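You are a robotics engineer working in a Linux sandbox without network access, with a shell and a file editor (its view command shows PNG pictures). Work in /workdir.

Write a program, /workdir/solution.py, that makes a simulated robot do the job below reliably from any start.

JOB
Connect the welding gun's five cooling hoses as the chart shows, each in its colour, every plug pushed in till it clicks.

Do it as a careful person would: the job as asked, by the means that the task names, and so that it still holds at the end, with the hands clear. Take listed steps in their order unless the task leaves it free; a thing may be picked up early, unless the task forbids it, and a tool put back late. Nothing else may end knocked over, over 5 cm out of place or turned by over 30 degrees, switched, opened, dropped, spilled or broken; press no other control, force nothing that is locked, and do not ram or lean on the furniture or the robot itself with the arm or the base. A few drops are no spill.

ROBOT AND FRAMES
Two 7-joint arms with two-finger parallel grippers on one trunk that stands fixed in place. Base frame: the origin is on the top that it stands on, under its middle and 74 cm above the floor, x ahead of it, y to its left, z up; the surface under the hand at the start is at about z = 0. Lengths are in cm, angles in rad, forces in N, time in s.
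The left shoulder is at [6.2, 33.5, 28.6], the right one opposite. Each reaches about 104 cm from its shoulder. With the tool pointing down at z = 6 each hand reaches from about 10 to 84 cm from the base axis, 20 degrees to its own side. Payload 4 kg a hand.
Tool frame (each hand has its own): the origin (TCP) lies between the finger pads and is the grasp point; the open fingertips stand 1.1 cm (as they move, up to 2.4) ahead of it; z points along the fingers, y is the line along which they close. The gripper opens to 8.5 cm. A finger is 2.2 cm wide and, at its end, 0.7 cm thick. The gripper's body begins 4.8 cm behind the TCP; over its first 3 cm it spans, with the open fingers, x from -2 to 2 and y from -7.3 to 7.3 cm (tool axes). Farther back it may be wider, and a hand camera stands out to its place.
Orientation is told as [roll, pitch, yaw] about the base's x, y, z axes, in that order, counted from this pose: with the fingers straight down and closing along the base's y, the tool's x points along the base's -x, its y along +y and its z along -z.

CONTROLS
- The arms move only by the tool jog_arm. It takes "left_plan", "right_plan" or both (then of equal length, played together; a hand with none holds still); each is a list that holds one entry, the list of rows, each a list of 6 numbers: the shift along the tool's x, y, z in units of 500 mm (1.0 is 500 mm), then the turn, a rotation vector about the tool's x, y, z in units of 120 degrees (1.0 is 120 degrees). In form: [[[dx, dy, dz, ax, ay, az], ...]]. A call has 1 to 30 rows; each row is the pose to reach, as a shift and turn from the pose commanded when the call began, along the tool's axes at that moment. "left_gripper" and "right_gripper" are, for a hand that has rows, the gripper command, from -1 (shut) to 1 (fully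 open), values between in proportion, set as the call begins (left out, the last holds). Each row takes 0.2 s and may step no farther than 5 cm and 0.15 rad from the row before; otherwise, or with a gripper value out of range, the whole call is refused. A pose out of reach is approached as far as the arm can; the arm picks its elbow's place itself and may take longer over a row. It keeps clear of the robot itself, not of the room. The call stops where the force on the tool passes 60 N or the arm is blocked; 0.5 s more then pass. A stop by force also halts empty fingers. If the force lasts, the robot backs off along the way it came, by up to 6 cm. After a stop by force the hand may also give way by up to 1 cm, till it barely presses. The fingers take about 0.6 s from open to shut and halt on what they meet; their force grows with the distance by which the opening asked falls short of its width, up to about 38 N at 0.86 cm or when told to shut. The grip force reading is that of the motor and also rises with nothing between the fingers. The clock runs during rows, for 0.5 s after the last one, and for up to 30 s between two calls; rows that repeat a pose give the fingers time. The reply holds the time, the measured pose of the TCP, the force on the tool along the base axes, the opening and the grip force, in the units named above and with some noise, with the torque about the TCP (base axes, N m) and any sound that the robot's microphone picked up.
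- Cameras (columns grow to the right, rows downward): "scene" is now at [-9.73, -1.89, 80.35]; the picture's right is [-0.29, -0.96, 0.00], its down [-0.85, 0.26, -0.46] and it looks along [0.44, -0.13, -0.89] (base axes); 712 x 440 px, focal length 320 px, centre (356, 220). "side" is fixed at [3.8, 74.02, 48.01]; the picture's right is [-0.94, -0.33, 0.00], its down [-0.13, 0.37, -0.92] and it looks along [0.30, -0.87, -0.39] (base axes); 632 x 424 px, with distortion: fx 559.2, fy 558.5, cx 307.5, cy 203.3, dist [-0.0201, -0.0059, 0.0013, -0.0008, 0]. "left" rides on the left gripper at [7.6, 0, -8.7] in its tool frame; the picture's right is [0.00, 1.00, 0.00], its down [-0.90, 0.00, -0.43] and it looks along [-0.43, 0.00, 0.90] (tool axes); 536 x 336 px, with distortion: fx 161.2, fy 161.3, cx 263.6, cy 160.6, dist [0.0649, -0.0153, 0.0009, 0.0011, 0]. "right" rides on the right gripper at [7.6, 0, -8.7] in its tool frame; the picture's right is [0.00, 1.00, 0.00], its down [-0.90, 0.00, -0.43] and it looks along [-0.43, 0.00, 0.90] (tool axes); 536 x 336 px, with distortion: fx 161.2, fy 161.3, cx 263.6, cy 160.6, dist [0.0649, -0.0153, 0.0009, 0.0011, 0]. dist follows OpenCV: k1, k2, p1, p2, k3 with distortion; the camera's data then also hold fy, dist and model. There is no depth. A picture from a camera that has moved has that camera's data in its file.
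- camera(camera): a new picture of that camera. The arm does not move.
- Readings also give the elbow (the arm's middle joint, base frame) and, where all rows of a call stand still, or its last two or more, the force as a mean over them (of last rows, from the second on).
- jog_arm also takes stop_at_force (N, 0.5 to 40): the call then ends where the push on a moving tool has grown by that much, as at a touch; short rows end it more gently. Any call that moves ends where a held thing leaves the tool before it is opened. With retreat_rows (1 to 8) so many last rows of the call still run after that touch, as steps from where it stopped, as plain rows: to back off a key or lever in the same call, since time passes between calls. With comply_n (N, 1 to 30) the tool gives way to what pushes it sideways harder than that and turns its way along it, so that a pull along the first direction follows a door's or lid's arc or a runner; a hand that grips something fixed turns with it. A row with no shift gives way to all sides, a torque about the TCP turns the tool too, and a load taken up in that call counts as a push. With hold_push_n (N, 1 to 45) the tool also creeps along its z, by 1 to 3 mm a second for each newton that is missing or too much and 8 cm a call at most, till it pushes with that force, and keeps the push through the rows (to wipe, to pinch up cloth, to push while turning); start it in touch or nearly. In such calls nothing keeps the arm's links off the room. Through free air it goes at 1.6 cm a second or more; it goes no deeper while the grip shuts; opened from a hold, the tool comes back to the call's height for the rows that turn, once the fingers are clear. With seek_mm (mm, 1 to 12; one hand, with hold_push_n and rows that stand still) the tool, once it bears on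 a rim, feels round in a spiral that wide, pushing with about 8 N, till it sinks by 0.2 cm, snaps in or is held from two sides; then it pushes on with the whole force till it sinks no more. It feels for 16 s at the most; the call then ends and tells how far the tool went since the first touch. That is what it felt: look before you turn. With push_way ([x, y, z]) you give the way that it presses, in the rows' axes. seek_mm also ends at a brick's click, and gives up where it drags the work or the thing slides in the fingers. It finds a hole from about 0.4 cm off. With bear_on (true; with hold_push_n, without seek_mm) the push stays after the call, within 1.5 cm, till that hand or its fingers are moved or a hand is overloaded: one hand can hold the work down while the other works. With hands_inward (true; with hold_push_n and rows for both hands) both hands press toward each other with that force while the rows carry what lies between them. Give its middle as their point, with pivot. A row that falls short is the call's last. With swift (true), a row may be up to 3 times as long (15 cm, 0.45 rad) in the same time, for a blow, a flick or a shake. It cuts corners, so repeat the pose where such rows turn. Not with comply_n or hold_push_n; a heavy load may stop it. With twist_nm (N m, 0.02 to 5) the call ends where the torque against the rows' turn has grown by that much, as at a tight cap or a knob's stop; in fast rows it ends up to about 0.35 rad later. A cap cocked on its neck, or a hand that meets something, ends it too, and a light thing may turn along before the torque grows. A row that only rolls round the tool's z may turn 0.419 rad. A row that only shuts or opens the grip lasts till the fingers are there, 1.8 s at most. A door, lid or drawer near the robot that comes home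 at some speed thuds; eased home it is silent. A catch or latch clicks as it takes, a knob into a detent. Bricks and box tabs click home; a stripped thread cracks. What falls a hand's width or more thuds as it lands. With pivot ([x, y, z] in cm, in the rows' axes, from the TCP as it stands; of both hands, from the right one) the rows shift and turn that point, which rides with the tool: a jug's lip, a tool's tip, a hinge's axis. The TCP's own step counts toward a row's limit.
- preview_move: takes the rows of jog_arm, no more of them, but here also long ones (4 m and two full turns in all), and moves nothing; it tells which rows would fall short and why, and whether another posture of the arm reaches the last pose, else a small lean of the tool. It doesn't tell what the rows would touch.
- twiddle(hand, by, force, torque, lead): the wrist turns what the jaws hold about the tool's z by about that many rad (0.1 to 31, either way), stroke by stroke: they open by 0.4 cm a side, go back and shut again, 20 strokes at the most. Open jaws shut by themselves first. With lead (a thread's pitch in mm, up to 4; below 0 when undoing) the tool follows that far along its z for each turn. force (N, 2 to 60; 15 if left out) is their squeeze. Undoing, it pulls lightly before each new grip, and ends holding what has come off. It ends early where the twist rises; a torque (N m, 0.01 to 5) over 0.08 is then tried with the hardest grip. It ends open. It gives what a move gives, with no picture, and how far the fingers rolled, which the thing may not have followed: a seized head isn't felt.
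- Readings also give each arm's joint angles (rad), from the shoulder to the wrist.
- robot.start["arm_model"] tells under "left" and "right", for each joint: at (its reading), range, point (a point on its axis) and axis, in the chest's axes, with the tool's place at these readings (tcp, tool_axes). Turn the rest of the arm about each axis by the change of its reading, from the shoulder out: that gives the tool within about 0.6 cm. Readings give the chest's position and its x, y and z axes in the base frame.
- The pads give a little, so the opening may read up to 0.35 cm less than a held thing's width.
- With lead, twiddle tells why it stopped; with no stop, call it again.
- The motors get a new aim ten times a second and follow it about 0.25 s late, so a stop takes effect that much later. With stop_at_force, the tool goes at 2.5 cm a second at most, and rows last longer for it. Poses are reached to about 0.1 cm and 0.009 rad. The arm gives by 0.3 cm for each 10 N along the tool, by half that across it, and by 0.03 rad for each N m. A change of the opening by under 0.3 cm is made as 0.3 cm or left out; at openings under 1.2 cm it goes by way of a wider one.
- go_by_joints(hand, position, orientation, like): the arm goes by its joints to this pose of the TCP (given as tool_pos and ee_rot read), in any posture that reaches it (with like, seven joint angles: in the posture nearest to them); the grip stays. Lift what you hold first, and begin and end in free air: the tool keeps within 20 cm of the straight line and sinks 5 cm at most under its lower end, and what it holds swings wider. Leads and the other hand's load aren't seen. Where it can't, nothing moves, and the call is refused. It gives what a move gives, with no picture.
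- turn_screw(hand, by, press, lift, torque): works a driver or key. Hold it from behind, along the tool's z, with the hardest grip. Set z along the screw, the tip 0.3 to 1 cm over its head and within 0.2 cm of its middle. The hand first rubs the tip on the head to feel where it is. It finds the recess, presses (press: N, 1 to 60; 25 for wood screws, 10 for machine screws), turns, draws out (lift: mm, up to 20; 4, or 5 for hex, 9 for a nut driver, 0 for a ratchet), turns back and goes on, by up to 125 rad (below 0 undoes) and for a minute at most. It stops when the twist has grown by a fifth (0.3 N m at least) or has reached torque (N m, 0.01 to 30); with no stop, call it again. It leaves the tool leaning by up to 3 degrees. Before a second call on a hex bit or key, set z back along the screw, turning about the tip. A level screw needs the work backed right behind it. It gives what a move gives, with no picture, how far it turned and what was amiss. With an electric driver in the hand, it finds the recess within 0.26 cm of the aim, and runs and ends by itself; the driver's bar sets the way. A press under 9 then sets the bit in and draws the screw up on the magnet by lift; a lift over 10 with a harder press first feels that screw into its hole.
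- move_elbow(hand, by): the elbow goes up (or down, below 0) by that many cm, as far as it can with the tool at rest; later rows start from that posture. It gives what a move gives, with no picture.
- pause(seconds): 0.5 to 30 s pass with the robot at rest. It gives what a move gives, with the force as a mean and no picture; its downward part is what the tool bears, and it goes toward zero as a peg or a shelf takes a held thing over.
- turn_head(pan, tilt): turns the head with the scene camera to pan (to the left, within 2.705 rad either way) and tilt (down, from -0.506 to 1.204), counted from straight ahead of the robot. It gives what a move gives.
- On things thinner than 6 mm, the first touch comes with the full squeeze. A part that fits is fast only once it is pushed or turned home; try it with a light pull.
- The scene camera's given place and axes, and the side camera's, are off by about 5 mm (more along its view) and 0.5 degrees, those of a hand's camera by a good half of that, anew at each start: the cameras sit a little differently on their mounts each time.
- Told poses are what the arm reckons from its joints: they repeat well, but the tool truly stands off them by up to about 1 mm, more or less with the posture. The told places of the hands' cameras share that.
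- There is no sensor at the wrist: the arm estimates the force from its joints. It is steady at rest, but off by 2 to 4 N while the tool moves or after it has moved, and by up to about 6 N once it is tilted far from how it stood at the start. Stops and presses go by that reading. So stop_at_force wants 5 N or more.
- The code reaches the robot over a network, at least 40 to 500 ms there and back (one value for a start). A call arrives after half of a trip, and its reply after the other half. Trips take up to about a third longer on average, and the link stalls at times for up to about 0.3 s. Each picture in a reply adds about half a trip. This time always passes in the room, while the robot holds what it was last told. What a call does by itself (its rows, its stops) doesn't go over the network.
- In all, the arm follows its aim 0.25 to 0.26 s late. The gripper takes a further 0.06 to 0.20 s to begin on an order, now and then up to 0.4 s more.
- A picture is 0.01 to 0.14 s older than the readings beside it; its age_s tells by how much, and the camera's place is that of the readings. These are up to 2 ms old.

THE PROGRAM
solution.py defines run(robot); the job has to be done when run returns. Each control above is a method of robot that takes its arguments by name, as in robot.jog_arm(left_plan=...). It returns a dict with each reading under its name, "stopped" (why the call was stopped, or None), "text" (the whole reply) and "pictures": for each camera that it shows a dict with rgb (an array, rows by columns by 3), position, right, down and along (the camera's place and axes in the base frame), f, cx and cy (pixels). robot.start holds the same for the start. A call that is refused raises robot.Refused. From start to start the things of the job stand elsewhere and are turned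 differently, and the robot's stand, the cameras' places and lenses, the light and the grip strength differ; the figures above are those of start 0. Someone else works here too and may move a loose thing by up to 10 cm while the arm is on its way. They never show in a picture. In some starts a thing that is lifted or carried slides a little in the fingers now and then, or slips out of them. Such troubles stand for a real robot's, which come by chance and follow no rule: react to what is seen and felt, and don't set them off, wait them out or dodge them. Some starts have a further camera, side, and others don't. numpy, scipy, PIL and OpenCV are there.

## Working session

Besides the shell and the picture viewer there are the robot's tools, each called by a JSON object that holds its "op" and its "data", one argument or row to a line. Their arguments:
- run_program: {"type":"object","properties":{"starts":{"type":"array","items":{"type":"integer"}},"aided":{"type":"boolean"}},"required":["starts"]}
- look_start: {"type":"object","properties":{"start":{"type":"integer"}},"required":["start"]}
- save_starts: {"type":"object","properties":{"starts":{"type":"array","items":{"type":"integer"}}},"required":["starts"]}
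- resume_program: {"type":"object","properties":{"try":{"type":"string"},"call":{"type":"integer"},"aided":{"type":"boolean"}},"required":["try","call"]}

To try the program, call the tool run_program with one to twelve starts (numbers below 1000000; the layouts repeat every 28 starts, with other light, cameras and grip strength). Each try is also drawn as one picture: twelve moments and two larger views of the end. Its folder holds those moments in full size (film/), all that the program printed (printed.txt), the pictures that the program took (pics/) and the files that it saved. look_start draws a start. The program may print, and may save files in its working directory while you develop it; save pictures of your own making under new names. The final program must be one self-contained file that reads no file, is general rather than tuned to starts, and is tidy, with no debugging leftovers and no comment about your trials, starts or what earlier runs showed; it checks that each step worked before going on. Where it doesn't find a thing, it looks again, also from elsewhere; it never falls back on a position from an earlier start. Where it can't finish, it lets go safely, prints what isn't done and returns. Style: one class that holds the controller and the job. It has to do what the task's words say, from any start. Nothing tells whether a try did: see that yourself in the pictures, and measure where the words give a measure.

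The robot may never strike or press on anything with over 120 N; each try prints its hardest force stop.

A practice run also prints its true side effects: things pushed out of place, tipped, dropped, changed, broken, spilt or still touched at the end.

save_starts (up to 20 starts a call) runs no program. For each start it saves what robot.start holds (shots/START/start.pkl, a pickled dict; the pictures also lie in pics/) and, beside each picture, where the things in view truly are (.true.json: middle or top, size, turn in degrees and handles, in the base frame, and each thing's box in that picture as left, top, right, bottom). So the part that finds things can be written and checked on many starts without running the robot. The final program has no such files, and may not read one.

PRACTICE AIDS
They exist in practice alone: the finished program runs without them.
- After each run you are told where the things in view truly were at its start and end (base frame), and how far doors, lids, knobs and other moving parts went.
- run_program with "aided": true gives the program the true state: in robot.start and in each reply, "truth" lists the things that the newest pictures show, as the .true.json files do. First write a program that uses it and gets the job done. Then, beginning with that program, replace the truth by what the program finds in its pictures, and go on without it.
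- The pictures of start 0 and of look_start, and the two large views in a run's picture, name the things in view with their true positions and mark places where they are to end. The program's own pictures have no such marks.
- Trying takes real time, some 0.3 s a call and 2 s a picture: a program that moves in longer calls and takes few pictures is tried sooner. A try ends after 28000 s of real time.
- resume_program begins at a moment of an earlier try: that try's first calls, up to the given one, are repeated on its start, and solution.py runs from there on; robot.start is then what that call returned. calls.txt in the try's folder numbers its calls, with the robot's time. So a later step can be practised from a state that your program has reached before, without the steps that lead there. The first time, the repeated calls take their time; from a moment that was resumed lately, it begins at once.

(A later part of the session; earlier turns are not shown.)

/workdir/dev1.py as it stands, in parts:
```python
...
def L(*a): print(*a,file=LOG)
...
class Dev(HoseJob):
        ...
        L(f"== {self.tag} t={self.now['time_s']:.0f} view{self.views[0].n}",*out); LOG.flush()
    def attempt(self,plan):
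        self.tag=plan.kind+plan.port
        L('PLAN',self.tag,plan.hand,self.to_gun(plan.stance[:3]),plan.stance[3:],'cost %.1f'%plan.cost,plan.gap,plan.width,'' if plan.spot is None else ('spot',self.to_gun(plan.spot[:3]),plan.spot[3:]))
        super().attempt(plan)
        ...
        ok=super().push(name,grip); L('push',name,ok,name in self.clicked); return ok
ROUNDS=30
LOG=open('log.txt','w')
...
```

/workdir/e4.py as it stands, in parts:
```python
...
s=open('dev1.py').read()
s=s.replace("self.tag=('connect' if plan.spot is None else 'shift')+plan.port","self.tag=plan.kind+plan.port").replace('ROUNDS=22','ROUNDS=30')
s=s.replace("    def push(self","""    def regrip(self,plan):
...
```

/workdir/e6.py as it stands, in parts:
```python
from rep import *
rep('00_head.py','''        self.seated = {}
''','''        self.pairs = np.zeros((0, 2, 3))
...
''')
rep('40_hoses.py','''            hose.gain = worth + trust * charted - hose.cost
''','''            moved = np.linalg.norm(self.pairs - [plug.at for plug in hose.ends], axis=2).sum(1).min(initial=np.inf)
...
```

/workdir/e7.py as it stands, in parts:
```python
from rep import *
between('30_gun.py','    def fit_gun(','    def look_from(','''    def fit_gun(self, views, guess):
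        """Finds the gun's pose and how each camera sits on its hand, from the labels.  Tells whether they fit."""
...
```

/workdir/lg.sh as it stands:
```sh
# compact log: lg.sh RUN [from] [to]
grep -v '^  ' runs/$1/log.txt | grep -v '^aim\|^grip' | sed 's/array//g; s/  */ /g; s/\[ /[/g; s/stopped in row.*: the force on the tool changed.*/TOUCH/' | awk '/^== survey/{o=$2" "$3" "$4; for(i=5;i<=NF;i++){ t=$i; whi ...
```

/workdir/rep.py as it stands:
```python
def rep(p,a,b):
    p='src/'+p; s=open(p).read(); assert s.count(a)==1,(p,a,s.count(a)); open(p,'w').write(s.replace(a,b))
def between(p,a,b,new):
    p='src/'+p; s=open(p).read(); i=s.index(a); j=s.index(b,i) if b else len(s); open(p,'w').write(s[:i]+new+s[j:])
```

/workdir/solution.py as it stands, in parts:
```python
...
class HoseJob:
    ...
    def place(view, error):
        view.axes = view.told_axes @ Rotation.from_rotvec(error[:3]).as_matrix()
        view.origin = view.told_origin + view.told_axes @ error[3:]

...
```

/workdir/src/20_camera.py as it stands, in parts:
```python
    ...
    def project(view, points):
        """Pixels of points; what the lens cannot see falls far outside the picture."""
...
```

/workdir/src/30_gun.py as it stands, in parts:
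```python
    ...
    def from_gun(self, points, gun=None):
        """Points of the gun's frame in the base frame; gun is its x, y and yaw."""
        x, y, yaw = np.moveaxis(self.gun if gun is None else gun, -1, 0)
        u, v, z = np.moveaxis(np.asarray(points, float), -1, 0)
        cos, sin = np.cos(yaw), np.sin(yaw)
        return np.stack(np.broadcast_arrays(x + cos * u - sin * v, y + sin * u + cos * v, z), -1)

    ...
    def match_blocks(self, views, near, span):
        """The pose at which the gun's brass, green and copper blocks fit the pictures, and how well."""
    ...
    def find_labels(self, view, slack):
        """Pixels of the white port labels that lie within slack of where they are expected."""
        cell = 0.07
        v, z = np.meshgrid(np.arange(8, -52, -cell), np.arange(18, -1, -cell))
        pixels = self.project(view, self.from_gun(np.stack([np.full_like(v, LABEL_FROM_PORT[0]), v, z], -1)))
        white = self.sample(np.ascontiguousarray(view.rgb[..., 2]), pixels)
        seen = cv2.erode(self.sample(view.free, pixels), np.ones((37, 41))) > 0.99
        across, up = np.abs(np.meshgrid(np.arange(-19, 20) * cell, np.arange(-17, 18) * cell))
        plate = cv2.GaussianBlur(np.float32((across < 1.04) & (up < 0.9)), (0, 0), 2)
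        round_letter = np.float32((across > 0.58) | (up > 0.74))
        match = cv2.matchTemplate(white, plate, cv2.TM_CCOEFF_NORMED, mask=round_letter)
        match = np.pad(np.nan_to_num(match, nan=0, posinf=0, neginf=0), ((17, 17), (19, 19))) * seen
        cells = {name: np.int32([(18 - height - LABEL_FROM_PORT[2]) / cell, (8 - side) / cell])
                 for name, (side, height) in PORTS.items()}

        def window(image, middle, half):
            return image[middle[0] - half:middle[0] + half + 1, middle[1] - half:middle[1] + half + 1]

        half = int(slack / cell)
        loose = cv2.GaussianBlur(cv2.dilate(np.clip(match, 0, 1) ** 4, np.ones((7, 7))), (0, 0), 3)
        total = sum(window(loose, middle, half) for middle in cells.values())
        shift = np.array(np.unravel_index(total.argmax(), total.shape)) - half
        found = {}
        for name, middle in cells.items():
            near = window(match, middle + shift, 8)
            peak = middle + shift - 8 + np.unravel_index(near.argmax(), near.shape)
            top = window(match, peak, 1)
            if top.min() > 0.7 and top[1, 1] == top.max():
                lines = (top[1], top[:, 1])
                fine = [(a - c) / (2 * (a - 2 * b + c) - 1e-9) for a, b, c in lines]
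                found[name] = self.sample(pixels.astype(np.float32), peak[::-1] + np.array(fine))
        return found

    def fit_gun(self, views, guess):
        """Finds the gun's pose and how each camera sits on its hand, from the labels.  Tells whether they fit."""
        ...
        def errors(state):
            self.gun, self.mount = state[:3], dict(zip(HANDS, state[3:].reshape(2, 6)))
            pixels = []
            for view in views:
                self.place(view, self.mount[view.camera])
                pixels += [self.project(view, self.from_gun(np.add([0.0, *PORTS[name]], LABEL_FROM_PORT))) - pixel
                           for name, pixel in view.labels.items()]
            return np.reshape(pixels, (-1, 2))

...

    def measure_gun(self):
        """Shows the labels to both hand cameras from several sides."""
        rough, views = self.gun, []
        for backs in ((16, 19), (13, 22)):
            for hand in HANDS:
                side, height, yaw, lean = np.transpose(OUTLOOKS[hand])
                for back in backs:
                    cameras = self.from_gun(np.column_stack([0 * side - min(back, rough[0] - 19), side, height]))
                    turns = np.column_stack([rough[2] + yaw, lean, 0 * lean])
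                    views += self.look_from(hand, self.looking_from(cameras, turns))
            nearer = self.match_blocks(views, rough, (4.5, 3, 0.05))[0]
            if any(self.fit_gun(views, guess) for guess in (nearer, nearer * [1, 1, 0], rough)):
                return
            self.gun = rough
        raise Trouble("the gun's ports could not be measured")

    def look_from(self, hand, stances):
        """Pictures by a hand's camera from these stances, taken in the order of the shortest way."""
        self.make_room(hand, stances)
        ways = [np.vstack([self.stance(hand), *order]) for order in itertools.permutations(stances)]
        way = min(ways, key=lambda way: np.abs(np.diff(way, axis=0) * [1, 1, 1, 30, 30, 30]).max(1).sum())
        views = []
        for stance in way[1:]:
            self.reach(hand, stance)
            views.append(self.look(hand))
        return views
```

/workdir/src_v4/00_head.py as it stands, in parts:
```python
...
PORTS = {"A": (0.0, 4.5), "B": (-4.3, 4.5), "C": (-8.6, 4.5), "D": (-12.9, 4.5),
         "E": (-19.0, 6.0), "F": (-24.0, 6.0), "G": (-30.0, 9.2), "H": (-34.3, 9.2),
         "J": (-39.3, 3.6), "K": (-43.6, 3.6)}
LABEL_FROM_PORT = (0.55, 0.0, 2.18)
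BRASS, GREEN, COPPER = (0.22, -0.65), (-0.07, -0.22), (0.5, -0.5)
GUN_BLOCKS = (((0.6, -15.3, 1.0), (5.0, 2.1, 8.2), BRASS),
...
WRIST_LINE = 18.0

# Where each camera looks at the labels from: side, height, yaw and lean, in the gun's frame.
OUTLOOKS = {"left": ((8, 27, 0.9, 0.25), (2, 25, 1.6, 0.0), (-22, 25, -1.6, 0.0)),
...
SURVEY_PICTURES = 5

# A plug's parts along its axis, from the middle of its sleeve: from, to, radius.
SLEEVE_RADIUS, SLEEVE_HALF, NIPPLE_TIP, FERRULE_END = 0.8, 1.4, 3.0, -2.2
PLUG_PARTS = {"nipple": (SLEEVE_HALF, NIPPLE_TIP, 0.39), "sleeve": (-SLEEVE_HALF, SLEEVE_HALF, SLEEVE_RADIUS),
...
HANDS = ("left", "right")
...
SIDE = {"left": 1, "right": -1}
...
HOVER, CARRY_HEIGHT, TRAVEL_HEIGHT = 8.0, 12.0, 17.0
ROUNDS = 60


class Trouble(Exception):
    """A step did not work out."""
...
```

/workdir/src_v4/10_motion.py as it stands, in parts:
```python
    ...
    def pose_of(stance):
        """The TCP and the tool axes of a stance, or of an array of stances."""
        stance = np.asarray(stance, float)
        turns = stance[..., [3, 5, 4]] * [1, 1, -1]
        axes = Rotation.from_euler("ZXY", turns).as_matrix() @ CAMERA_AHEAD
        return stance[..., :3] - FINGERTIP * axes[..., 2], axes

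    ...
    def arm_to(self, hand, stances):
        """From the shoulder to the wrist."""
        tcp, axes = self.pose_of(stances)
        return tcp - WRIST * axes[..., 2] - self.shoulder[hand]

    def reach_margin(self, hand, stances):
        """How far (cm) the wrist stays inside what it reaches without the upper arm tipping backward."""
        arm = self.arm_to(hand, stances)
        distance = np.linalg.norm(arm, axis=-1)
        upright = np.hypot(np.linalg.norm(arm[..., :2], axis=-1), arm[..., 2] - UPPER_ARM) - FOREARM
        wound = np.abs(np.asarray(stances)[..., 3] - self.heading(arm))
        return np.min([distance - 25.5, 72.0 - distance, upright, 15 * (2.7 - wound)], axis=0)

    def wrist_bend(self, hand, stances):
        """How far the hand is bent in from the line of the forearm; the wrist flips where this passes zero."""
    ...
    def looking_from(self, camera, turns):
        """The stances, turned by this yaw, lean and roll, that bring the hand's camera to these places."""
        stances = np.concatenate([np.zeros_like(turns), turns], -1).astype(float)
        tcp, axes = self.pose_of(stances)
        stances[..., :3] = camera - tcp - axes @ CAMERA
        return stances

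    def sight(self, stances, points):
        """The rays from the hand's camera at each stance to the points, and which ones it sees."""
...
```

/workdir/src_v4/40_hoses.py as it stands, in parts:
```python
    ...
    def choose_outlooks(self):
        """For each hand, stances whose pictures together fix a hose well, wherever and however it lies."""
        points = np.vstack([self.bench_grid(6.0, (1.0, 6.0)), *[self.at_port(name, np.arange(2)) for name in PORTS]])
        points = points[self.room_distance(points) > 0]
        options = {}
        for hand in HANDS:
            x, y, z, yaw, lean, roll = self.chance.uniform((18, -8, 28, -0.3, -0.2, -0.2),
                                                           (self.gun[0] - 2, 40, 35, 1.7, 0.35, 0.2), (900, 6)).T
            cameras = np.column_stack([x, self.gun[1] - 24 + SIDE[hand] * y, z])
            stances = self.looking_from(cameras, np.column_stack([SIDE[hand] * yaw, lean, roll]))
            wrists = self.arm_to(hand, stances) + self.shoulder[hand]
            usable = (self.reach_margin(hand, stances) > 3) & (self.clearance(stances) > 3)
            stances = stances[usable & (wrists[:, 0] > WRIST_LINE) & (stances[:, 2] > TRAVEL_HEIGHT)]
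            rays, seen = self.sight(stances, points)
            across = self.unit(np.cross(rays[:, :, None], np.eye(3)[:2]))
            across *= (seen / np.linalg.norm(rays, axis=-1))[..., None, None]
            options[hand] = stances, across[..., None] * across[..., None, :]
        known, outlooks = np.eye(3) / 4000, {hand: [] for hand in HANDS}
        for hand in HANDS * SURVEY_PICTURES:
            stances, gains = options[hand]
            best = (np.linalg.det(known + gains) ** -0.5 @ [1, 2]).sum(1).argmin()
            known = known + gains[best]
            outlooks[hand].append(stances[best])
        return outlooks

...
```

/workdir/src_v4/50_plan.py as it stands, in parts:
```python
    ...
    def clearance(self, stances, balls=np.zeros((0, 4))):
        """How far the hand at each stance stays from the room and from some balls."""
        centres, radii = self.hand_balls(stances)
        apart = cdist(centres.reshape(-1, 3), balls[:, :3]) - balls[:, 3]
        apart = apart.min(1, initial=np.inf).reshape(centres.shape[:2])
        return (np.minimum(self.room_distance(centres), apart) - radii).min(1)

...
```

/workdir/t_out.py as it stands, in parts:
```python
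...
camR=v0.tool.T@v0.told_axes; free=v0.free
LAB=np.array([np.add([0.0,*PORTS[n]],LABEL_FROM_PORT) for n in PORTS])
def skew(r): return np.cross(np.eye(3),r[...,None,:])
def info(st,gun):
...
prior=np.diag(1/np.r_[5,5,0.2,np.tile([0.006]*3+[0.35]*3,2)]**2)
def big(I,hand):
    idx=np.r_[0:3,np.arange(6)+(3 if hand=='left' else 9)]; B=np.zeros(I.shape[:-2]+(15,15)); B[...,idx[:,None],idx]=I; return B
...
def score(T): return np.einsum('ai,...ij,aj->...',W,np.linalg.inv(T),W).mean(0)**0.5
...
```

```bash
cd /workdir; cp -r src src_v5pre; cat rep.py; cat > e8.py <<'E'
from rep import *
between('00_head.py','# Where each camera looks at the labels from','\n# A plug\'s parts','''LABEL_PICTURES, SURVEY_PICTURES = 5, 5
''')
between('30_gun.py','    def measure_gun(self):','    def look_from(','''    def camera_stances(self, hand, low, high, count):
        """Stances by chance in which a hand can take pictures; the limits are those of its camera's place and turns."""
        x, y, z, yaw, lean, roll = self.chance.uniform(low, high, (count, 6)).T
        cameras = np.column_stack([x, self.gun[1] - 24 + SIDE[hand] * y, z])
        stances = self.looking_from(cameras, np.column_stack([SIDE[hand] * yaw, lean, roll]))
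        wrists = self.arm_to(hand, stances) + self.shoulder[hand]
        usable = (self.reach_margin(hand, stances) > 3) & (self.wrist_bend(hand, stances) > 0.2)
        return stances[usable & (wrists[:, 0] > WRIST_LINE) & (self.clearance(stances) > 4)]

    def label_outlooks(self, hand):
        """Stances whose pictures of the labels together tell best how the gun stands and the camera sits."""
        stances = self.camera_stances(hand, (self.gun[0] - 20, -8, 23, -1.8, -0.2, -0.3),
                                      (self.gun[0] - 10, 34, 30, 1.8, 0.5, 0.3), 6000)
        labels = self.from_gun(LABELS)
        rays, seen = self.sight(stances, labels)
        distance = np.linalg.norm(rays, axis=-1)
        seen &= (rays[..., 0] > 0.4 * distance) & (stances[:, 2:3] > 11)
        axes = self.pose_of(stances)[1].transpose(0, 2, 1)[:, None]
        shifts = [np.eye(3)[:2], np.cross([0, 0, 0.05], labels - labels.mean(0))[:, None],
                  0.006 * np.cross(axes, rays[:, :, None]), 0.35 * axes]
        shown = np.concatenate([np.cross(shift, rays[:, :, None]) for shift in shifts], 2)
        gains = np.einsum("sl,slai,slbi->sab", seen / (0.002 * distance ** 2) ** 2, shown, shown)
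        known, chosen = np.eye(9), []
        for _ in range(LABEL_PICTURES):
            chosen.append(np.linalg.det(known + gains).argmax())
            known = known + gains[chosen[-1]]
            gains[chosen[-1]] = 0
        return stances[chosen]

    def measure_gun(self):
        """Shows the labels to both hand cameras from several sides."""
        rough, views = self.gun, []
        for _ in range(3):
            for hand in HANDS:
                views += self.look_from(hand, self.label_outlooks(hand))
            nearer = self.match_blocks(views, rough, (4.5, 3, 0.05))[0]
            if any(self.fit_gun(views, guess) for guess in (nearer, nearer * [1, 1, 0], rough)):
                return
            self.gun = (rough + nearer) / 2
        raise Trouble("the gun's ports could not be measured")

''')
rep('00_head.py','''LABEL_FROM_PORT = (0.55, 0.0, 2.18)
''','''LABELS = np.array([(0.55, side, height + 2.18) for side, height in PORTS.values()])
''')
rep('30_gun.py','np.full_like(v, LABEL_FROM_PORT[0])','np.full_like(v, LABELS[0, 0])')
rep('30_gun.py','''        cells = {name: np.int32([(18 - height - LABEL_FROM_PORT[2]) / cell, (8 - side) / cell])
                 for name, (side, height) in PORTS.items()}
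''','''        cells = np.int32(([18, 8] - LABELS[:, [2, 1]]) / cell)
''')
rep('30_gun.py','for middle in cells.values())','for middle in cells)')
rep('30_gun.py','for name, middle in cells.items():','for number, middle in enumerate(cells):')
rep('30_gun.py','found[name] = ','found[number] = ')
rep('30_gun.py','''                pixels += [self.project(view, self.from_gun(np.add([0.0, *PORTS[name]], LABEL_FROM_PORT))) - pixel
                           for name, pixel in view.labels.items()]
''','''                expected = self.project(view, self.from_gun(LABELS))
                pixels += [expected[number] - pixel for number, pixel in view.labels.items()]
''')
between('40_hoses.py','            x, y, z, yaw, lean, roll = self.chance.uniform((18','            rays, seen = self.sight(stances, points)','''            stances = self.camera_stances(hand, (18, -8, 28, -0.3, -0.2, -0.2),
                                          (self.gun[0] - 2, 40, 35, 1.7, 0.35, 0.2), 900)
            stances = stances[stances[:, 2] > TRAVEL_HEIGHT]
''')
E
python e8.py; sed -n 25,55p src/00_head.py
cat > t_out2.py <<'E'
exec(open('t_out.py').read().split("old={")[0].replace("LAB=np.array([np.add([0.0,*PORTS[n]],LABEL_FROM_PORT) for n in PORTS])","LAB=LABELS"))
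import time
for gx in(38.5,43.5,48.5):
  for gy in(-6.5,18.5):
    gun=np.array([gx,gy,0]); out=[]
    for e in errs:
        J.gun=gun+e; T=prior.copy(); n=[]; t0=time.time()
        for h in HANDS:
            st=J.label_outlooks(h); I,s=info(st,gun); T+=big(I,h).sum(0); n.append(s.sum())
            if e==errs[0] and gx==38.5: print(h,np.c_[st-[gx,gy,0,0,0,0],s.sum(1)])
        out.append('%.3f %s'%(score(T[None]),np.array(n)))
    print(gx,gy,*out,'%.1fs'%(time.time()-t0))
J.gun=np.array([38.5,18.5,0])
for h in HANDS: print(len(J.camera_stances(h,(18, -8, 28, -0.3, -0.2, -0.2),(J.gun[0] - 2, 40, 35, 1.7, 0.35, 0.2), 900)))
E
python t_out2.py
```

```text
def rep(p,a,b):
    p='src/'+p; s=open(p).read(); assert s.count(a)==1,(p,a,s.count(a)); open(p,'w').write(s.replace(a,b))
def between(p,a,b,new):
    p='src/'+p; s=open(p).read(); i=s.index(a); j=s.index(b,i) if b else len(s); open(p,'w').write(s[:i]+new+s[j:])
HOSE_RADIUS = 0.38
BEND_COST = 5.0
CREDIBLE = 0.8

# Hues as log ratios of red and of blue to green.  The brass nipples look yellow.
HUES = {"red": (0.8, -0.08), "blue": (-0.38, 0.43), "yellow": (0.19, -0.68)}
COLOURS = tuple(HUES)

# The gun in its own frame: x into it, y to the left, from the table under the mouth of port A.
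PORTS = {"A": (0.0, 4.5), "B": (-4.3, 4.5), "C": (-8.6, 4.5), "D": (-12.9, 4.5),
         "E": (-19.0, 6.0), "F": (-24.0, 6.0), "G": (-30.0, 9.2), "H": (-34.3, 9.2),
         "J": (-39.3, 3.6), "K": (-43.6, 3.6)}
LABELS = np.array([(0.55, side, height + 2.18) for side, height in PORTS.values()])
BRASS, GREEN, COPPER = (0.22, -0.65), (-0.07, -0.22), (0.5, -0.5)
GUN_BLOCKS = (((0.6, -15.3, 1.0), (5.0, 2.1, 8.2), BRASS),
              ((0.6, -27.0, 1.0), (11.6, -15.9, 11.9), GREEN),
              ((0.6, -36.5, 7.7), (5.3, -27.4, 12.7), COPPER),
              ((0.6, -45.9, 1.0), (5.3, -27.4, 7.1), COPPER))
GUN_FITTINGS = (((0.2, -50.5, 0.0), (13.0, 4.0, 1.0)), ((1.8, -52.0, 2.5), (4.2, -36.0, 12.6)),
                ((0.1, -44.2, 3.0), (0.6, 0.6, 6.6)))

# Boxes to keep out of: chart, caddy and wall in the gun's frame; post, arm bases and upper arms in the base frame.
WALL = -81.0
BENCH = (((12, -44, 0), (30, 0, 45)), ((-50, 16.5, 0), (15, 70, 6.5)), ((-60, -99, 0), (30, WALL, 99)))
STAND = (((-8, -5.5, 0), (9, 5.5, 14)), ((-8, -4, 0), (5, 4, 80)),
         ((0, 27.5, 0), (12, 39.5, 25)), ((0, -39.5, 0), (12, -27.5, 25)),
         ((0, 25, 25), (15, 42, 70)), ((0, -42, 25), (15, -25, 70)))
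WRIST_LINE = 18.0

LABEL_PICTURES, SURVEY_PICTURES = 5, 5

left [[-13.39 -10.83  15.59  -1.1    0.49  -0.18   6.  ]
 [-12.37 -12.14  12.71   1.18   0.04  -0.19   4.  ]
 [-11.35  -0.62  12.19  -1.72   0.02  -0.13   4.  ]
 [-15.77  -0.87  11.19   1.25   0.16   0.22   4.  ]
 [-12.7  -26.41  12.75  -1.4    0.45  -0.12   4.  ]]
right [[-13.96 -26.69  12.93  -1.36   0.44  -0.27   3.  ]
 [-13.57 -29.42  13.94   1.39   0.47   0.21   4.  ]
 [-11.27  -8.82  17.97  -1.74  -0.18  -0.24   4.  ]
 [ -7.57 -41.35  16.36   1.28   0.45  -0.29   4.  ]
 [-13.09 -19.85  12.79   1.78   0.36   0.12   4.  ]]
38.5 -6.5 0.078 [22 19] 0.102 [16 14] 0.093 [23 15] 0.088 [16 15] 0.082 [21 18] 0.7s
left [[-14.15 -27.75  12.51  -1.31   0.45  -0.26   4.  ]
 [-14.02  -6.75  12.04   1.     0.28   0.03   6.  ]
 [-13.3  -36.39  15.28   1.38  -0.12   0.12   4.  ]
 [ -7.09 -22.29  16.41  -1.7   -0.05   0.26   3.  ]
 [-20.35 -22.12  18.85  -1.22  -0.12  -0.03   6.  ]]
right [[-11.09 -33.77  11.72  -0.97   0.44   0.01   6.  ]
 [-16.49 -24.2   13.91   1.23  -0.04   0.06   4.  ]
 [-17.6  -18.47  19.83  -1.37  -0.17  -0.05   6.  ]
 [ -8.35 -36.31  15.5    1.71  -0.11  -0.1    3.  ]
 [-13.69 -37.38  11.13  -1.04   0.38   0.01   5.  ]]
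38.5 18.5 0.069 [23 24] 0.078 [18 21] 0.090 [20 19] 0.068 [22 18] 0.094 [24 20] 0.7s
43.5 -6.5 0.069 [26 22] 0.072 [22 19] 0.078 [22 23] 0.075 [22 17] 0.079 [24 20] 0.7s
43.5 18.5 0.064 [27 24] 0.082 [20 14] 0.090 [20 17] 0.074 [21 19] 0.070 [26 19] 0.7s
48.5 -6.5 0.066 [27 21] 0.081 [18 18] 0.082 [26 13] 0.072 [23 21] 0.072 [24 22] 0.8s
48.5 18.5 0.056 [28 29] 0.071 [25 21] 0.069 [20 28] 0.067 [23 23] 0.068 [27 23] 0.8s
282
214
```

```bash
cd /workdir; cat > e9.py <<'E'
from rep import *
rep('30_gun.py','''                views += self.look_from(hand, self.label_outlooks(hand))
''','''                views += self.look_from(hand, self.label_outlooks(hand))
            for view in views:
                self.place(view, np.zeros(6))
''')
rep('00_head.py','''WRIST_LINE = 18.0

LABEL_PICTURES, SURVEY_PICTURES = 5, 5
''','''WRIST_LINE = 18.0
''')
rep('00_head.py','''ROUNDS = 60
''','''LABEL_PICTURES, SURVEY_PICTURES = 5, 5
ROUNDS = 60
''')
E
python e9.py
python - <<'E'
s=open('/workdir/dev1.py').read()
s=s.replace("    def attempt(self,plan):","""    def fit_gun(self,views,guess):
        ok=super().fit_gun(views,guess); L('FITGUN',ok,guess,self.gun*[1,1,44],[len(v.labels) for v in views],self.mount['left']*[100,100,100,1,1,1],self.mount['right']*[100,100,100,1,1,1]); return ok
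    def attempt(self,plan):""").replace("ROUNDS=30","ROUNDS=2")
open('/workdir/dev1.py','w').write(s)
E
cat src/*.py dev1.py > solution.py; python -c "import solution"; rm -f log.txt
```

```text
(no output)
```

{"op": "run_program", "data": {
  "starts": [31,30,38,39,33,35],
  "aided": true
}}

```text
start 31: the program ran to its end; ended at 240 s after 142 calls; force stops 0; side effects: none; picture: runs/015_start31/film.png
truly, at the start (base frame, cm): blue cooling hose middle [25.6, -15.6, 0.4]; blue hose plug middle [28.6, 8.2, 0.8], turned 172.0 degrees; blue hose plug middle [23.7, -39.4, 0.8], turned -3.0 degrees; blue cooling hose middle [36.9, -0.5, 0.4]; blue hose plug middle [38.6, 23.3, 0.8], turned 174.0 degrees; blue hose plug middle [36.3, -24.4, 0.8], turned 1.0 degrees; yellow cooling hose middle [42.8, -4.3, 0.5]; yellow hose plug middle [43.3, 13.1, 0.8], turned 167.0 degrees; yellow hose plug middle [41.8, -21.7, 0.8], turned 169.0 degrees; red cooling hose middle [22.3, -1.0, 0.4]; red hose plug middle [20.7, 28.3, 0.8], turned 6.0 degrees; red hose plug middle [22.9, -30.4, 0.8], turned 3.0 degrees; red cooling hose middle [34.2, -6.9, 0.4]; red hose plug middle [32.2, 22.4, 0.8], turned 7.0 degrees; red hose plug middle [35.3, -36.3, 0.8], turned 4.0 degrees; wiper caddy middle [41.5, 44.0, 3.0], turned -90.0 degrees
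truly, at the end (base frame, cm): blue cooling hose middle [25.6, -15.6, 0.4]; blue hose plug middle [28.6, 8.2, 0.8], turned 172.0 degrees; blue hose plug middle [23.7, -39.4, 0.8], turned -3.0 degrees; blue cooling hose middle [36.8, -0.5, 0.4]; blue hose plug middle [38.6, 23.4, 0.8], turned 177.0 degrees; blue hose plug middle [36.3, -24.4, 0.8], turned -2.0 degrees; yellow cooling hose middle [38.0, -8.4, 6.7]; yellow hose plug middle [47.5, -5.5, 6.0], turned 91.0 degrees; yellow hose plug middle [47.5, -11.5, 9.2], turned 85.0 degrees; red cooling hose middle [22.3, -1.0, 0.4]; red hose plug middle [20.7, 28.3, 0.8], turned 6.0 degrees; red hose plug middle [22.9, -30.4, 0.8], turned 3.0 degrees; red cooling hose middle [34.2, -6.9, 0.4]; red hose plug middle [32.2, 22.4, 0.8], turned 6.0 degrees; red hose plug middle [35.3, -36.3, 0.8], turned 4.0 degrees; wiper caddy middle [41.5, 44.0, 3.0], turned -90.0 degrees
Not done: D-J, B-K, C-E, A-H

start 30: the program ran to its end; ended at 249 s after 122 calls; force stops 0; side effects: hose blue1 b is still touched; picture: runs/015_start30/film.png
truly, at the start (base frame, cm): blue cooling hose middle [20.2, -25.9, 0.7]; blue hose plug middle [27.1, -3.1, 1.5], turned 159.0 degrees; blue hose plug middle [16.3, -49.4, 0.8], turned -8.0 degrees; blue cooling hose middle [39.2, -19.6, 0.4]; blue hose plug middle [38.7, 4.3, 0.8], turned -177.0 degrees; blue hose plug middle [40.9, -43.5, 0.8], turned 3.0 degrees; yellow cooling hose middle [37.4, -19.1, 1.0]; yellow hose plug middle [32.1, -2.6, 0.8], turned -160.0 degrees; yellow hose plug middle [39.5, -36.2, 0.9], turned 8.0 degrees; red cooling hose middle [25.6, -22.0, 0.4]; red hose plug middle [19.0, 6.5, 0.8], turned 15.0 degrees; red hose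 plug middle [30.8, -51.0, 0.8], turned 12.0 degrees; red cooling hose middle [31.7, -22.2, 0.4]; red hose plug middle [26.1, 6.7, 0.8], turned 12.0 degrees; red hose plug middle [36.6, -51.3, 0.8], turned 11.0 degrees
truly, at the end (base frame, cm): blue cooling hose middle [11.2, -18.5, 0.6]; blue hose plug middle [26.8, -1.8, 1.0], turned 71.0 degrees; blue hose plug middle [6.6, -40.1, 0.8], turned 8.0 degrees; blue cooling hose middle [39.2, -19.6, 0.4]; blue hose plug middle [38.7, 4.3, 0.8], turned -177.0 degrees; blue hose plug middle [40.9, -43.5, 0.8], turned 2.0 degrees; yellow cooling hose middle [25.4, -21.3, 5.0]; yellow hose plug middle [42.4, -20.5, 6.0], turned 89.0 degrees; yellow hose plug middle [8.8, -22.2, 1.0], turned -70.0 degrees; red cooling hose middle [24.9, -22.1, 0.4]; red hose plug middle [18.9, 6.6, 0.8], turned -172.0 degrees; red hose plug middle [29.1, -51.2, 0.8], turned 12.0 degrees; red cooling hose middle [30.8, -22.5, 0.4]; red hose plug middle [23.3, 5.8, 0.8], turned -169.0 degrees; red hose plug middle [36.6, -51.3, 0.8], turned 10.0 degrees; wiper caddy middle [36.5, 29.0, 3.0], turned -90.0 degrees
Not done: F-G, D-J, B-K, C-E, A-H

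start 38: the program ran to its end; ended at 281 s after 137 calls; force stops 0; side effects: none; picture: runs/015_start38/film.png
truly, at the start (base frame, cm): blue cooling hose middle [19.1, -13.0, 0.4]; blue hose plug middle [18.5, 10.9, 0.8], turned -175.0 degrees; blue hose plug middle [20.1, -36.9, 0.8], turned 1.0 degrees; blue cooling hose middle [25.8, -14.1, 0.4]; blue hose plug middle [24.9, 9.8, 0.8], turned -179.0 degrees; blue hose plug middle [27.7, -37.9, 0.8], turned 7.0 degrees; yellow cooling hose middle [37.1, -11.6, 0.5]; yellow hose plug middle [36.8, 5.8, 0.8], turned 169.0 degrees; yellow hose plug middle [36.7, -29.0, 0.8], turned 172.0 degrees; red cooling hose middle [14.8, -15.7, 0.4]; red hose plug middle [10.8, 13.4, 0.8], turned 8.0 degrees; red hose plug middle [18.2, -45.0, 0.8], turned 8.0 degrees; red cooling hose middle [31.9, -10.9, 0.4]; red hose plug middle [30.7, 18.4, 0.8], turned 5.0 degrees; red hose plug middle [32.0, -40.3, 0.8], turned 2.0 degrees
truly, at the end (base frame, cm): blue cooling hose middle [19.1, -13.0, 0.4]; blue hose plug middle [18.5, 10.9, 0.8], turned -175.0 degrees; blue hose plug middle [20.1, -36.9, 0.8], turned 1.0 degrees; blue cooling hose middle [25.1, -14.1, 0.4]; blue hose plug middle [22.8, 9.7, 0.8], turned -174.0 degrees; blue hose plug middle [27.7, -37.9, 0.8], turned -2.0 degrees; yellow cooling hose middle [23.4, -14.5, 5.1]; yellow hose plug middle [13.9, -1.1, 0.9], turned 172.0 degrees; yellow hose plug middle [37.5, -21.5, 9.2], turned -85.0 degrees; red cooling hose middle [14.7, -15.8, 0.4]; red hose plug middle [10.8, 13.4, 0.8], turned -174.0 degrees; red hose plug middle [18.2, -45.0, 0.8], turned 7.0 degrees; red cooling hose middle [31.7, -10.9, 0.4]; red hose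 plug middle [30.7, 18.4, 0.8], turned 177.0 degrees; red hose plug middle [32.0, -40.3, 0.8], turned 2.0 degrees; wiper caddy middle [31.5, 34.0, 3.0], turned -90.0 degrees
Not done: F-G, D-J, B-K, C-E, A-H

start 39: the program ran to its end; ended at 240 s after 132 calls; force stops 0; side effects: none; picture: runs/015_start39/film.png
truly, at the start (base frame, cm): blue cooling hose middle [22.3, -9.3, 0.4]; blue hose plug middle [21.6, 14.6, 0.8], turned -180.0 degrees; blue hose plug middle [24.1, -33.1, 0.8], turned 6.0 degrees; blue cooling hose middle [34.9, -25.0, 0.4]; blue hose plug middle [39.2, -1.5, 0.8], turned -4.0 degrees; blue hose plug middle [30.2, -48.5, 0.8], turned -13.0 degrees; yellow cooling hose middle [42.6, -3.3, 0.5]; yellow hose plug middle [41.9, 14.0, 0.8], turned 5.0 degrees; yellow hose plug middle [41.5, -20.6, 0.8], turned 174.0 degrees; red cooling hose middle [16.1, -23.0, 0.4]; red hose plug middle [14.4, 6.4, 0.8], turned 6.0 degrees; red cooling hose middle [26.8, -13.2, 0.4]; red hose plug middle [27.4, 16.2, 0.8], turned 2.0 degrees; red hose plug middle [25.3, -42.5, 0.8], turned -1.0 degrees
truly, at the end (base frame, cm): blue cooling hose middle [22.3, -9.3, 0.4]; blue hose plug middle [21.6, 14.6, 0.8], turned -180.0 degrees; blue hose plug middle [24.1, -33.1, 0.8], turned 6.0 degrees; blue cooling hose middle [34.7, -25.0, 0.4]; blue hose plug middle [39.3, -1.6, 0.8], turned -9.0 degrees; blue hose plug middle [30.1, -48.5, 0.8], turned -12.0 degrees; yellow cooling hose middle [32.6, -25.7, 3.3]; yellow hose plug middle [42.5, -15.5, 6.0], turned 91.0 degrees; yellow hose plug middle [33.3, -41.8, 0.9], turned 20.0 degrees; red cooling hose middle [16.1, -23.0, 0.4]; red hose plug middle [14.4, 6.4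, 0.8], turned 6.0 degrees; red hose plug middle [16.8, -52.4, 0.8], turned 3.0 degrees; red cooling hose middle [26.7, -13.2, 0.4]; red hose plug middle [27.4, 16.2, 0.8], turned -3.0 degrees; red hose plug middle [24.4, -42.5, 0.8], turned -7.0 degrees; wiper caddy middle [36.5, 34.0, 3.0], turned -90.0 degrees
Port G: something is in the way of the fingers.
Not done: F-G, D-J, B-K, C-E, A-H

start 33: the program ran to its end; ended at 278 s after 149 calls; force stops 0; side effects: none; picture: runs/015_start33/film.png
truly, at the start (base frame, cm): blue cooling hose middle [17.9, -15.1, 0.6]; blue hose plug middle [19.0, 8.7, 0.9], turned -2.0 degrees; blue hose plug middle [19.5, -38.9, 0.9], turned -173.0 degrees; blue cooling hose middle [36.4, -25.6, 0.4]; blue hose plug middle [35.6, -1.7, 0.8], turned -179.0 degrees; blue hose plug middle [38.2, -49.4, 0.8], turned 6.0 degrees; yellow cooling hose middle [27.5, -8.0, 0.5]; yellow hose plug middle [27.4, 9.4, 0.8], turned -179.0 degrees; yellow hose plug middle [25.4, -25.2, 0.8], turned -8.0 degrees; red cooling hose middle [17.7, -11.8, 0.6]; red hose plug middle [16.5, 17.5, 0.9], turned 89.0 degrees; red hose plug middle [17.0, -41.1, 0.8], turned 170.0 degrees; red cooling hose middle [30.1, -17.7, 0.4]; red hose plug middle [33.4, 11.6, 0.8], turned -6.0 degrees; red hose plug middle [25.6, -46.7, 0.8], turned -8.0 degrees
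truly, at the end (base frame, cm): blue cooling hose middle [17.7, -15.1, 0.7]; blue hose plug middle [18.4, 8.8, 0.9], turned -1.0 degrees; blue hose plug middle [19.1, -39.0, 0.9], turned -175.0 degrees; blue cooling hose middle [36.4, -25.6, 0.4]; blue hose plug middle [35.6, -1.7, 0.8], turned -179.0 degrees; blue hose plug middle [38.2, -49.4, 0.8], turned 6.0 degrees; yellow cooling hose middle [27.5, -18.4, 6.7]; yellow hose plug middle [36.5, -15.4, 5.9], turned 89.0 degrees; yellow hose plug middle [37.5, -21.5, 9.2], turned 89.0 degrees; red cooling hose middle [17.6, -11.8, 0.6]; red hose plug middle [16.5, 17.5, 0.9], turned 74.0 degrees; red hose plug middle [16.9, -41.1, 0.8], turned 172.0 degrees; red cooling hose middle [30.1, -17.7, 0.4]; red hose plug middle [33.4, 11.6, 0.8], turned -6.0 degrees; red hose plug middle [25.6, -46.7, 0.8], turned -8.0 degrees; wiper caddy middle [31.5, 34.0, 3.0], turned -90.0 degrees
Not done: F-G, D-J, B-K, C-E, A-H

start 35: the program ran to its end; ended at 242 s after 125 calls; force stops 0; side effects: none; picture: runs/015_start35/film.png
truly, at the start (base frame, cm): blue cooling hose middle [16.2, -27.9, 0.7]; blue hose plug middle [3.8, -7.9, 0.8], turned -141.0 degrees; blue hose plug middle [23.1, -50.6, 0.8], turned 7.0 degrees; blue cooling hose middle [39.5, -16.4, 0.4]; blue hose plug middle [39.5, 7.5, 0.8], turned 179.0 degrees; blue hose plug middle [40.6, -40.3, 0.8], turned 5.0 degrees; yellow cooling hose middle [36.1, -14.4, 0.5]; yellow hose plug middle [35.2, 2.9, 0.8], turned 172.0 degrees; yellow hose plug middle [36.3, -31.9, 0.8], turned 174.0 degrees; red cooling hose middle [14.2, -22.5, 0.4]; red hose plug middle [14.2, 6.9, 0.8], turned -1.0 degrees; red hose plug middle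 [14.2, -52.0, 0.8], turned 0.0 degrees; red cooling hose middle [30.8, -26.1, 0.4]; red hose plug middle [24.5, 2.6, 0.8], turned 15.0 degrees; red hose plug middle [36.1, -55.1, 0.8], turned 13.0 degrees
truly, at the end (base frame, cm): blue cooling hose middle [16.2, -27.9, 0.7]; blue hose plug middle [3.8, -7.9, 0.8], turned -141.0 degrees; blue hose plug middle [23.1, -50.6, 0.8], turned 7.0 degrees; blue cooling hose middle [39.5, -16.4, 0.4]; blue hose plug middle [39.5, 7.5, 0.8], turned 179.0 degrees; blue hose plug middle [40.6, -40.3, 0.8], turned 5.0 degrees; yellow cooling hose middle [30.6, -22.9, 4.8]; yellow hose plug middle [26.7, -7.4, 0.9], turned 169.0 degrees; yellow hose plug middle [42.5, -31.4, 9.2], turned -12.0 degrees; red cooling hose middle [14.2, -22.5, 0.4]; red hose plug middle [14.2, 6.9, 0.8], turned -1.0 degrees; red hose plug middle [14.2, -52.0, 0.8], turned 0.0 degrees; red cooling hose middle [30.2, -26.3, 0.4]; red hose plug middle [24.2, 2.4, 0.8], turned -175.0 degrees; red hose plug middle [36.1, -55.1, 0.8], turned 11.0 degrees; wiper caddy middle [36.5, 24.0, 3.0], turned -90.0 degrees
Not done: F-G, D-J, B-K, C-E, A-H
```

```bash
cd /workdir; for s in 31 30 38 39 33 35; do echo "# $s"; W=250 sh lg.sh 015_start$s; done
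```

```text
# 31
FITGUN True [49. 18.5 0.01] [48.42 18.52 0.03] [3, 6, 9, 9, 3, 4, 10, 10, 9, 3] [-0.23 0.37 0.38 -0.23 0.56 0.82] [-0.09 0.01 -0.11 0.26 -0.28 -0.29]
survey0 t=78 view11
PLAN connectG right [-6.68 -39.5 0.26] [-1.61 0.11 0. ] cost 1.0 2.4 1.6 
push G True True
survey1 t=155 view25 G
PLAN regripF left [-10.88 -7.7 1.47] [1.01 0.44 -0.2 ] cost 9.5 2.2 1.6 ('spot', ([-5.59, -8.22, 1.18]), ([0.71, 0.6 , 0. ]))
regrip from [1.45 1.01 0.42 -0.2 ] 2.2 spot [-5.6 -8.2 1.17] [0.71 0.6 0. ]
regripped [-5.33 -7.87 0.48] [0.7 0.3 0. ]
push F True True
survey2 t=240 view39 F G
# 30
FITGUN True [43.75 3.25 0.01] [43.51 3.51 0.02] [3, 6, 7, 8, 4, 4, 3, 6, 4, 3] [-0.23 0.4 -0.04 -0.16 0.14 0.27] [-0.15 -0.03 0.29 -0.14 0.25 0.4 ]
survey0 t=80 view11
PLAN connectF right [-11.15 -6.67 0.26] [1.93 0.15 0. ] cost 0.6 2.4 1.6 
push F True True
survey1 t=170 view25 F
PLAN shiftG right [-14.27 -30.02 2.27] [0.93 -0.2 0. ] cost 12.3 2.4 0.76 ('spot', ([-15.46, -19.2 , 2.23]), ([-0.53, -0.2 , 0. ]))
survey2 t=236 view35 F
# 38
UNWIND right
FITGUN True [38.75 8.75 -0. ] [38.5 8.5 0. ] [3, 5, 6, 5, 5, 4, 4, 7, 6, 3] [-0.19 0.3 0.64 0.04 0.11 -0.18] [0.29 -0.43 0.26 0.29 -0.08 0.12]
survey0 t=106 view11
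PLAN regripG left [-1.77 -37.15 1.07] [-1.6 0.23 0.5 ] cost 14.4 2.4 1.6 ('spot', ([-15.65, -27.53, 1.03]), ([-2.65, 0.3 , 0. ]))
regrip from [1.11 -1.59 0.27 0.5 ] 2.4 spot [-15.68 -27.48 1.02] [-2.64 0.3 0. ]
regripped [-15.67 -27.55 0.32] [-2.64 0.31 -0. ]
push G True True
survey1 t=212 view25 G
PLAN shiftF right [-16. -15.18 1.77] [1.58 0. 0. ] cost 8.3 2.4 0.76 ('spot', ([-16.06, -14.1 , 1.4 ]), ([2.03, 0. , 0. ]))
survey2 t=270 view35 G
# 39
FITGUN True [43.75 8.5 -0. ] [43.49 8.4 -0.05] [3, 7, 5, 7, 3, 8, 4, 4, 5, 3] [-0.11 0.06 -0.41 0.02 0.12 0.3 ] [-0.55 0.29 0.44 -0.16 -0.1 -0.1 ]
survey0 t=80 view11
PLAN regripF left [-1.62 5.64 0.25] [1.64 0.01 0. ] cost 6.2 2.4 1.6 ('spot', ([-7.88, 3.03, 0.3 ]), ([1.64, 0. , 0. ]))
regrip from [0.25 1.63 0.01 0. ] 2.4 spot [-7.84 3.04 0.3 ] [1.63 0. 0. ]
regripped [-7.71 2.38 0.32] [1.63 0.15 -0. ]
push F True True
survey1 t=169 view25 F
PLAN regripG right [-16.94 -48.71 1.07] [-1.51 0.23 -0.5 ] cost 9.4 2.4 1.6 ('spot', ([-6.74, -51.81, 1.01]), ([-1.81, 0.3 , 0. ]))
regrip from [1.04 -1.49 0.21 -0.5 ] 2.4 spot [-6.75 -51.86 0.88] [-1.79 0.3 0. ]
GLIDE FAILED right [36.68, -43.46, 0.88, -1.79, 0.3, 0.0] TOUCH
GLIDE FAILED right [36.7, -43.18, 0.26, -1.79, 0.15, 0.0] TOUCH
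TROUBLE something is in the way of the fingers
survey2 t=228 view37 F
# 33
FITGUN True [39.25 8.5 -0.01] [38.49 8.52 0.05] [4, 5, 5, 5, 5, 4, 6, 5, 5, 2] [0.02 0.21 -0.73 0.11 -0.09 -0.32] [-0.42 -0.11 0.57 0.3 0.11 0.35]
survey0 t=81 view11
PLAN connectG left [-12.99 -33.13 0.38] [-1.73 0.26 0. ] cost 3.0 2.4 1.6 
push G True True
survey1 t=165 view25 G
PLAN regripF right [-19.2 -7.2 0.87] [1.58 0.25 0.35] cost 8.0 2.4 1.6 ('spot', ([-15.74, -4.15, 0.96]), ([2.18, 0.3 , 0. ]))
regrip from [0.9 1.59 0.28 0.35] 2.4 spot [-15.72 -4.15 0.95] [2.19 0.3 0. ]
regripped [-15.58 -4.39 0.22] [2.19 0.15 0.01]
push F True False
survey2 t=268 view39 F(1.05) G
# 35
FITGUN True [44.5 -1.5 -0.02] [43.54 -1.47 0. ] [4, 5, 6, 6, 8, 4, 4, 7, 5, 4] [0.01 -0.09 0.23 -0.53 0.43 0.24] [-0.17 0.33 -0. -0.2 -0. -0.39]
survey0 t=86 view11
PLAN connectG right [-7.17 -29.76 0.25] [-1.53 0.14 0. ] cost 1.5 2.4 1.6 
push G True True
survey1 t=168 view25 G
PLAN shiftF right [-16.01 -14.9 1.48] [1.8 -0.2 0. ] cost 7.2 2.4 0.76 ('spot', ([-10.89, -12.59, 1.36]), ([1.6, -0.2, 0. ]))
survey2 t=230 view35 G
```

```bash
cd /workdir; for s in 30 37; do echo "# $s"; W=150 sh lg.sh 014_start$s | grep -v '^regrip'; done
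```

```text
# 30
survey0 t=150 view19
PLAN connectF right [-11.14 -6.68 0.26] [1.93 0.15 0. ] cost 0.6 2.4 1.6 
push F True True
survey1 t=235 view33 F
PLAN regripG right [-13. -48.05 1.13] [-1.23 0.29 -0.5 ] cost 13.1 2.4 1.6 ('spot', ([-10.33, -51.04, 1.19]), ([-1.68, 0.3 , 0. ]))
TROUBLE the plug has slid too far in the fingers
survey2 t=333 view48 F
PLAN connectG left [-21.05 -45.34 0.54] [-1.71 0.41 0. ] cost 4.9 2.4 1.6 
push G False False
push G False False
push G False False
push G False False
push G False False
push G False False
push G False False
push G False False
push G False False
push G False False
push G False False
push G True True
survey3 t=501 view65 F G
PLAN connectD right [-4.69 0.15 0.47] [1.62 0.11 -0.16] cost 4.1 2.4 1.6 
push D True True
survey4 t=580 view79 D F G
PLAN connectJ right [-4.57 -44.56 0.32] [-0.89 0.09 0.08] cost 4.9 2.4 1.6 
push J True True
survey5 t=663 view93 D J F G
PLAN connectB right [-17.16 2.5 0.24] [1.74 0.13 0. ] cost 1.0 2.4 1.6 
push B True True
survey6 t=742 view107 B D J F G
PLAN connectK right [-8.09 -50.31 0.37] [-1.12 0.13 -0.08] cost 2.8 2.4 1.6 
push K True True
survey7 t=825 view121 B K D J F G
PLAN connectC right [-19.13 -6.61 0.35] [1.43 0.08 0. ] cost 1.8 2.4 1.6 
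push C False False
push C True True
survey8 t=906 view135 B K C D J F G
PLAN shiftE right [-26.71 -29.51 0.72] [1.38 -0.6 0. ] cost 10.5 2.4 0.76 ('spot', ([-19.71, -34.82, 0.92]), ([1.4, -0.6, 0. ]))
survey9 t=968 view145 B K C D J F G
PLAN connectE left [-21.8 -43.71 0.41] [-1.68 0.28 0. ] cost 3.7 2.4 1.6 
push E True True
survey10 t=1045 view159 B K C D E J F G
PLAN connectA right [-24.32 2.46 0.28] [1.82 0.13 0. ] cost 1.3 2.4 1.6 
push A True True
survey11 t=1120 view173 A B K C D E J F G
PLAN regripH right [-16.85 -45.18 0.4 ] [-1.25 -0.32 0. ] cost 2.7 2.4 1.6 ('spot', ([-7.32, -48.03, 0.63]), ([-1.85, -0.3 , 0. ]))
TROUBLE the plug has slid too far in the fingers
UNWIND left
GLIDE FAILED right [35.17, -53.38, 0.47, -2.76, 0.16, 0.0] stopped in row 5 (right hand): the arm was blocked; the commanded pose is now the measured 
GLIDE FAILED right [29.8, -52.6, 20.52, -1.08, 0.08, -0.2] stopped in row 7 (right hand): the held thing left the tool; the commanded pose is now the 
UNWIND right
survey12 t=1237 view188 A B K C D E J F G
PLAN regripH right [-2.24 -49.27 1.43] [-1.38 -0.59 0.5 ] cost 8.1 2.4 1.6 ('spot', ([-13.47, -50.37, 0.95]), ([-2.13, -0.3 , 0. ]))
TROUBLE the plug has slid too far in the fingers
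survey13 t=1333 view203 A B K C D E J F G
PLAN connectH right [-13.27 -51.37 0.65] [-1.59 -0.05 0. ] cost 1.4 2.4 1.6 
push H True True
survey14 t=1418 view217 A B H K C D E J F G
# 37
UNWIND right
survey0 t=72 view7 r0.00[-17.0,-45.9,1.5]!5.5
PLAN connectF left [-6.34 -0.33 0.54] [1.51 0.29 -0.08] cost 1.7 2.4 1.6 
push F True True
survey1 t=147 view21 F
PLAN shiftG right [-8.16 -48.42 0.1 ] [-0.97 0. 0. ] cost 3.9 2.4 0.76 ('spot', ([-6.71, -52.22, 0.38]), ([-1.42, 0.07, 0. ]))
survey2 t=201 view31 F
PLAN connectG right [-8.12 -49.41 0.24] [-1.18 0.13 0. ] cost 1.0 2.4 1.6 
push G True True
survey3 t=280 view45 F G
PLAN connectJ right [-11.77 -47.9 0.32] [-1.56 0.09 0. ] cost 1.1 2.4 1.6 
push J True True
survey4 t=355 view59 J F G
PLAN shiftD left [-14.68 -1.29 0.1 ] [1.29 0. 0. ] cost 10.7 1.5 0.76 ('spot', ([-20.79, -5.86, 0.44]), ([1.14, 0.13, 0. ]))
survey5 t=415 view69 r0.95[-28.2,-5.4,0.9]!pair r0.93[-22.1,-48.5,0.9]!pair r0.68[-14.9,-13.7,0.6]!15.8 J F G !MISS r[-19.0,7.8,0.8]
PLAN connectD right [-24.74 -7.96 0.36] [1.59 0.08 0. ] cost 4.3 2.4 1.6 
push D True True
survey6 t=496 view83 D J F G
PLAN connectB left [-18.99 7.66 0.27] [1.71 0.16 0. ] cost 0.8 2.4 1.6 
push B True True
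survey7 t=570 view97 B D J F G
PLAN shiftK right [-17.12 -44.51 2.26] [1.71 0.2 0. ] cost 8.9 2.4 0.76 ('spot', ([-9.68, -45.6 , 1.83]), ([1.74, 0.2 , 0. ]))
TROUBLE the fingers do not hold what they should
survey8 t=628 view108 B D J F G
PLAN regripK right [-17.86 -49.15 1.86] [-2.06 -0.9 0.2 ] cost 9.8 2.2 1.6 ('spot', ([-9.51, -47.34, 1.44]), ([-1.61, -0.31, 0. ]))
GLIDE FAILED right [30.46, -35.78, 1.45, -1.99, -0.75, 0.0] TOUCH
TROUBLE something is in the way of the fingers
survey9 t=682 view120 B D J F G
PLAN shiftK right [-17.5 -42.23 2.29] [1.8 -0.4 0. ] cost 8.8 2.4 0.76 ('spot', ([-10.15, -43.34, 1.9 ]), ([1.87, -0.4 , 0. ]))
TROUBLE the fingers do not hold what they should
survey10 t=740 view131 B D J F G
PLAN shiftK right [-16.97 -46.62 1.85] [-1.45 0.6 0. ] cost 7.3 2.4 0.76 ('spot', ([-9.51, -47.81, 1.42]), ([-1.45, 1.15, 0. ]))
TROUBLE the fingers do not hold what they should
survey11 t=792 view142 B D J F G
PLAN shiftK right [-17.51 -50.99 0.53] [-1.88 -0.4 0. ] cost 11.6 1.5 0.76 ('spot', ([-10.11, -51.99, 0.54]), ([-1.88, 0.22, 0. ]))
GLIDE FAILED right [30.94, -37.49, 0.53, -1.88, -0.4, 0.0] TOUCH
TROUBLE something is in the way of the fingers
UNWIND right
survey12 t=860 view153 B D J F G
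PLAN connectC left [-10.8 7.2 0.41] [1.29 0.28 0. ] cost 0.3 2.4 1.6 
push C True True
survey13 t=932 view167 B r0.00[-16.2,-49.0,3.1]!2.2 C D J F G
PLAN connectE right [-23.68 -36.93 0.38] [-1.84 0.24 0. ] cost 2.1 2.4 1.6 
push E True True
survey14 t=1019 view181 B r0.64[-22.1,-46.8,1.7]!0.6 C D E J F G
PLAN connectA left [-19.82 -3.02 0.32] [1.68 0.1 0. ] cost 1.7 2.4 1.6 
push A True True
survey15 t=1091 view195 A B C D E J F G
PLAN connectH right [-18.15 -47.42 0.62] [-1.45 0.24 -0.16] cost 3.0 2.4 1.6 
push H True True
survey16 t=1170 view209 A B H C D E J F G
PLAN connectK left [-24.48 -45.07 0.4 ] [-1.24 0.27 0. ] cost 5.0 2.4 1.6 
push K True True
survey17 t=1250 view223 A B H K C D E J F G
```

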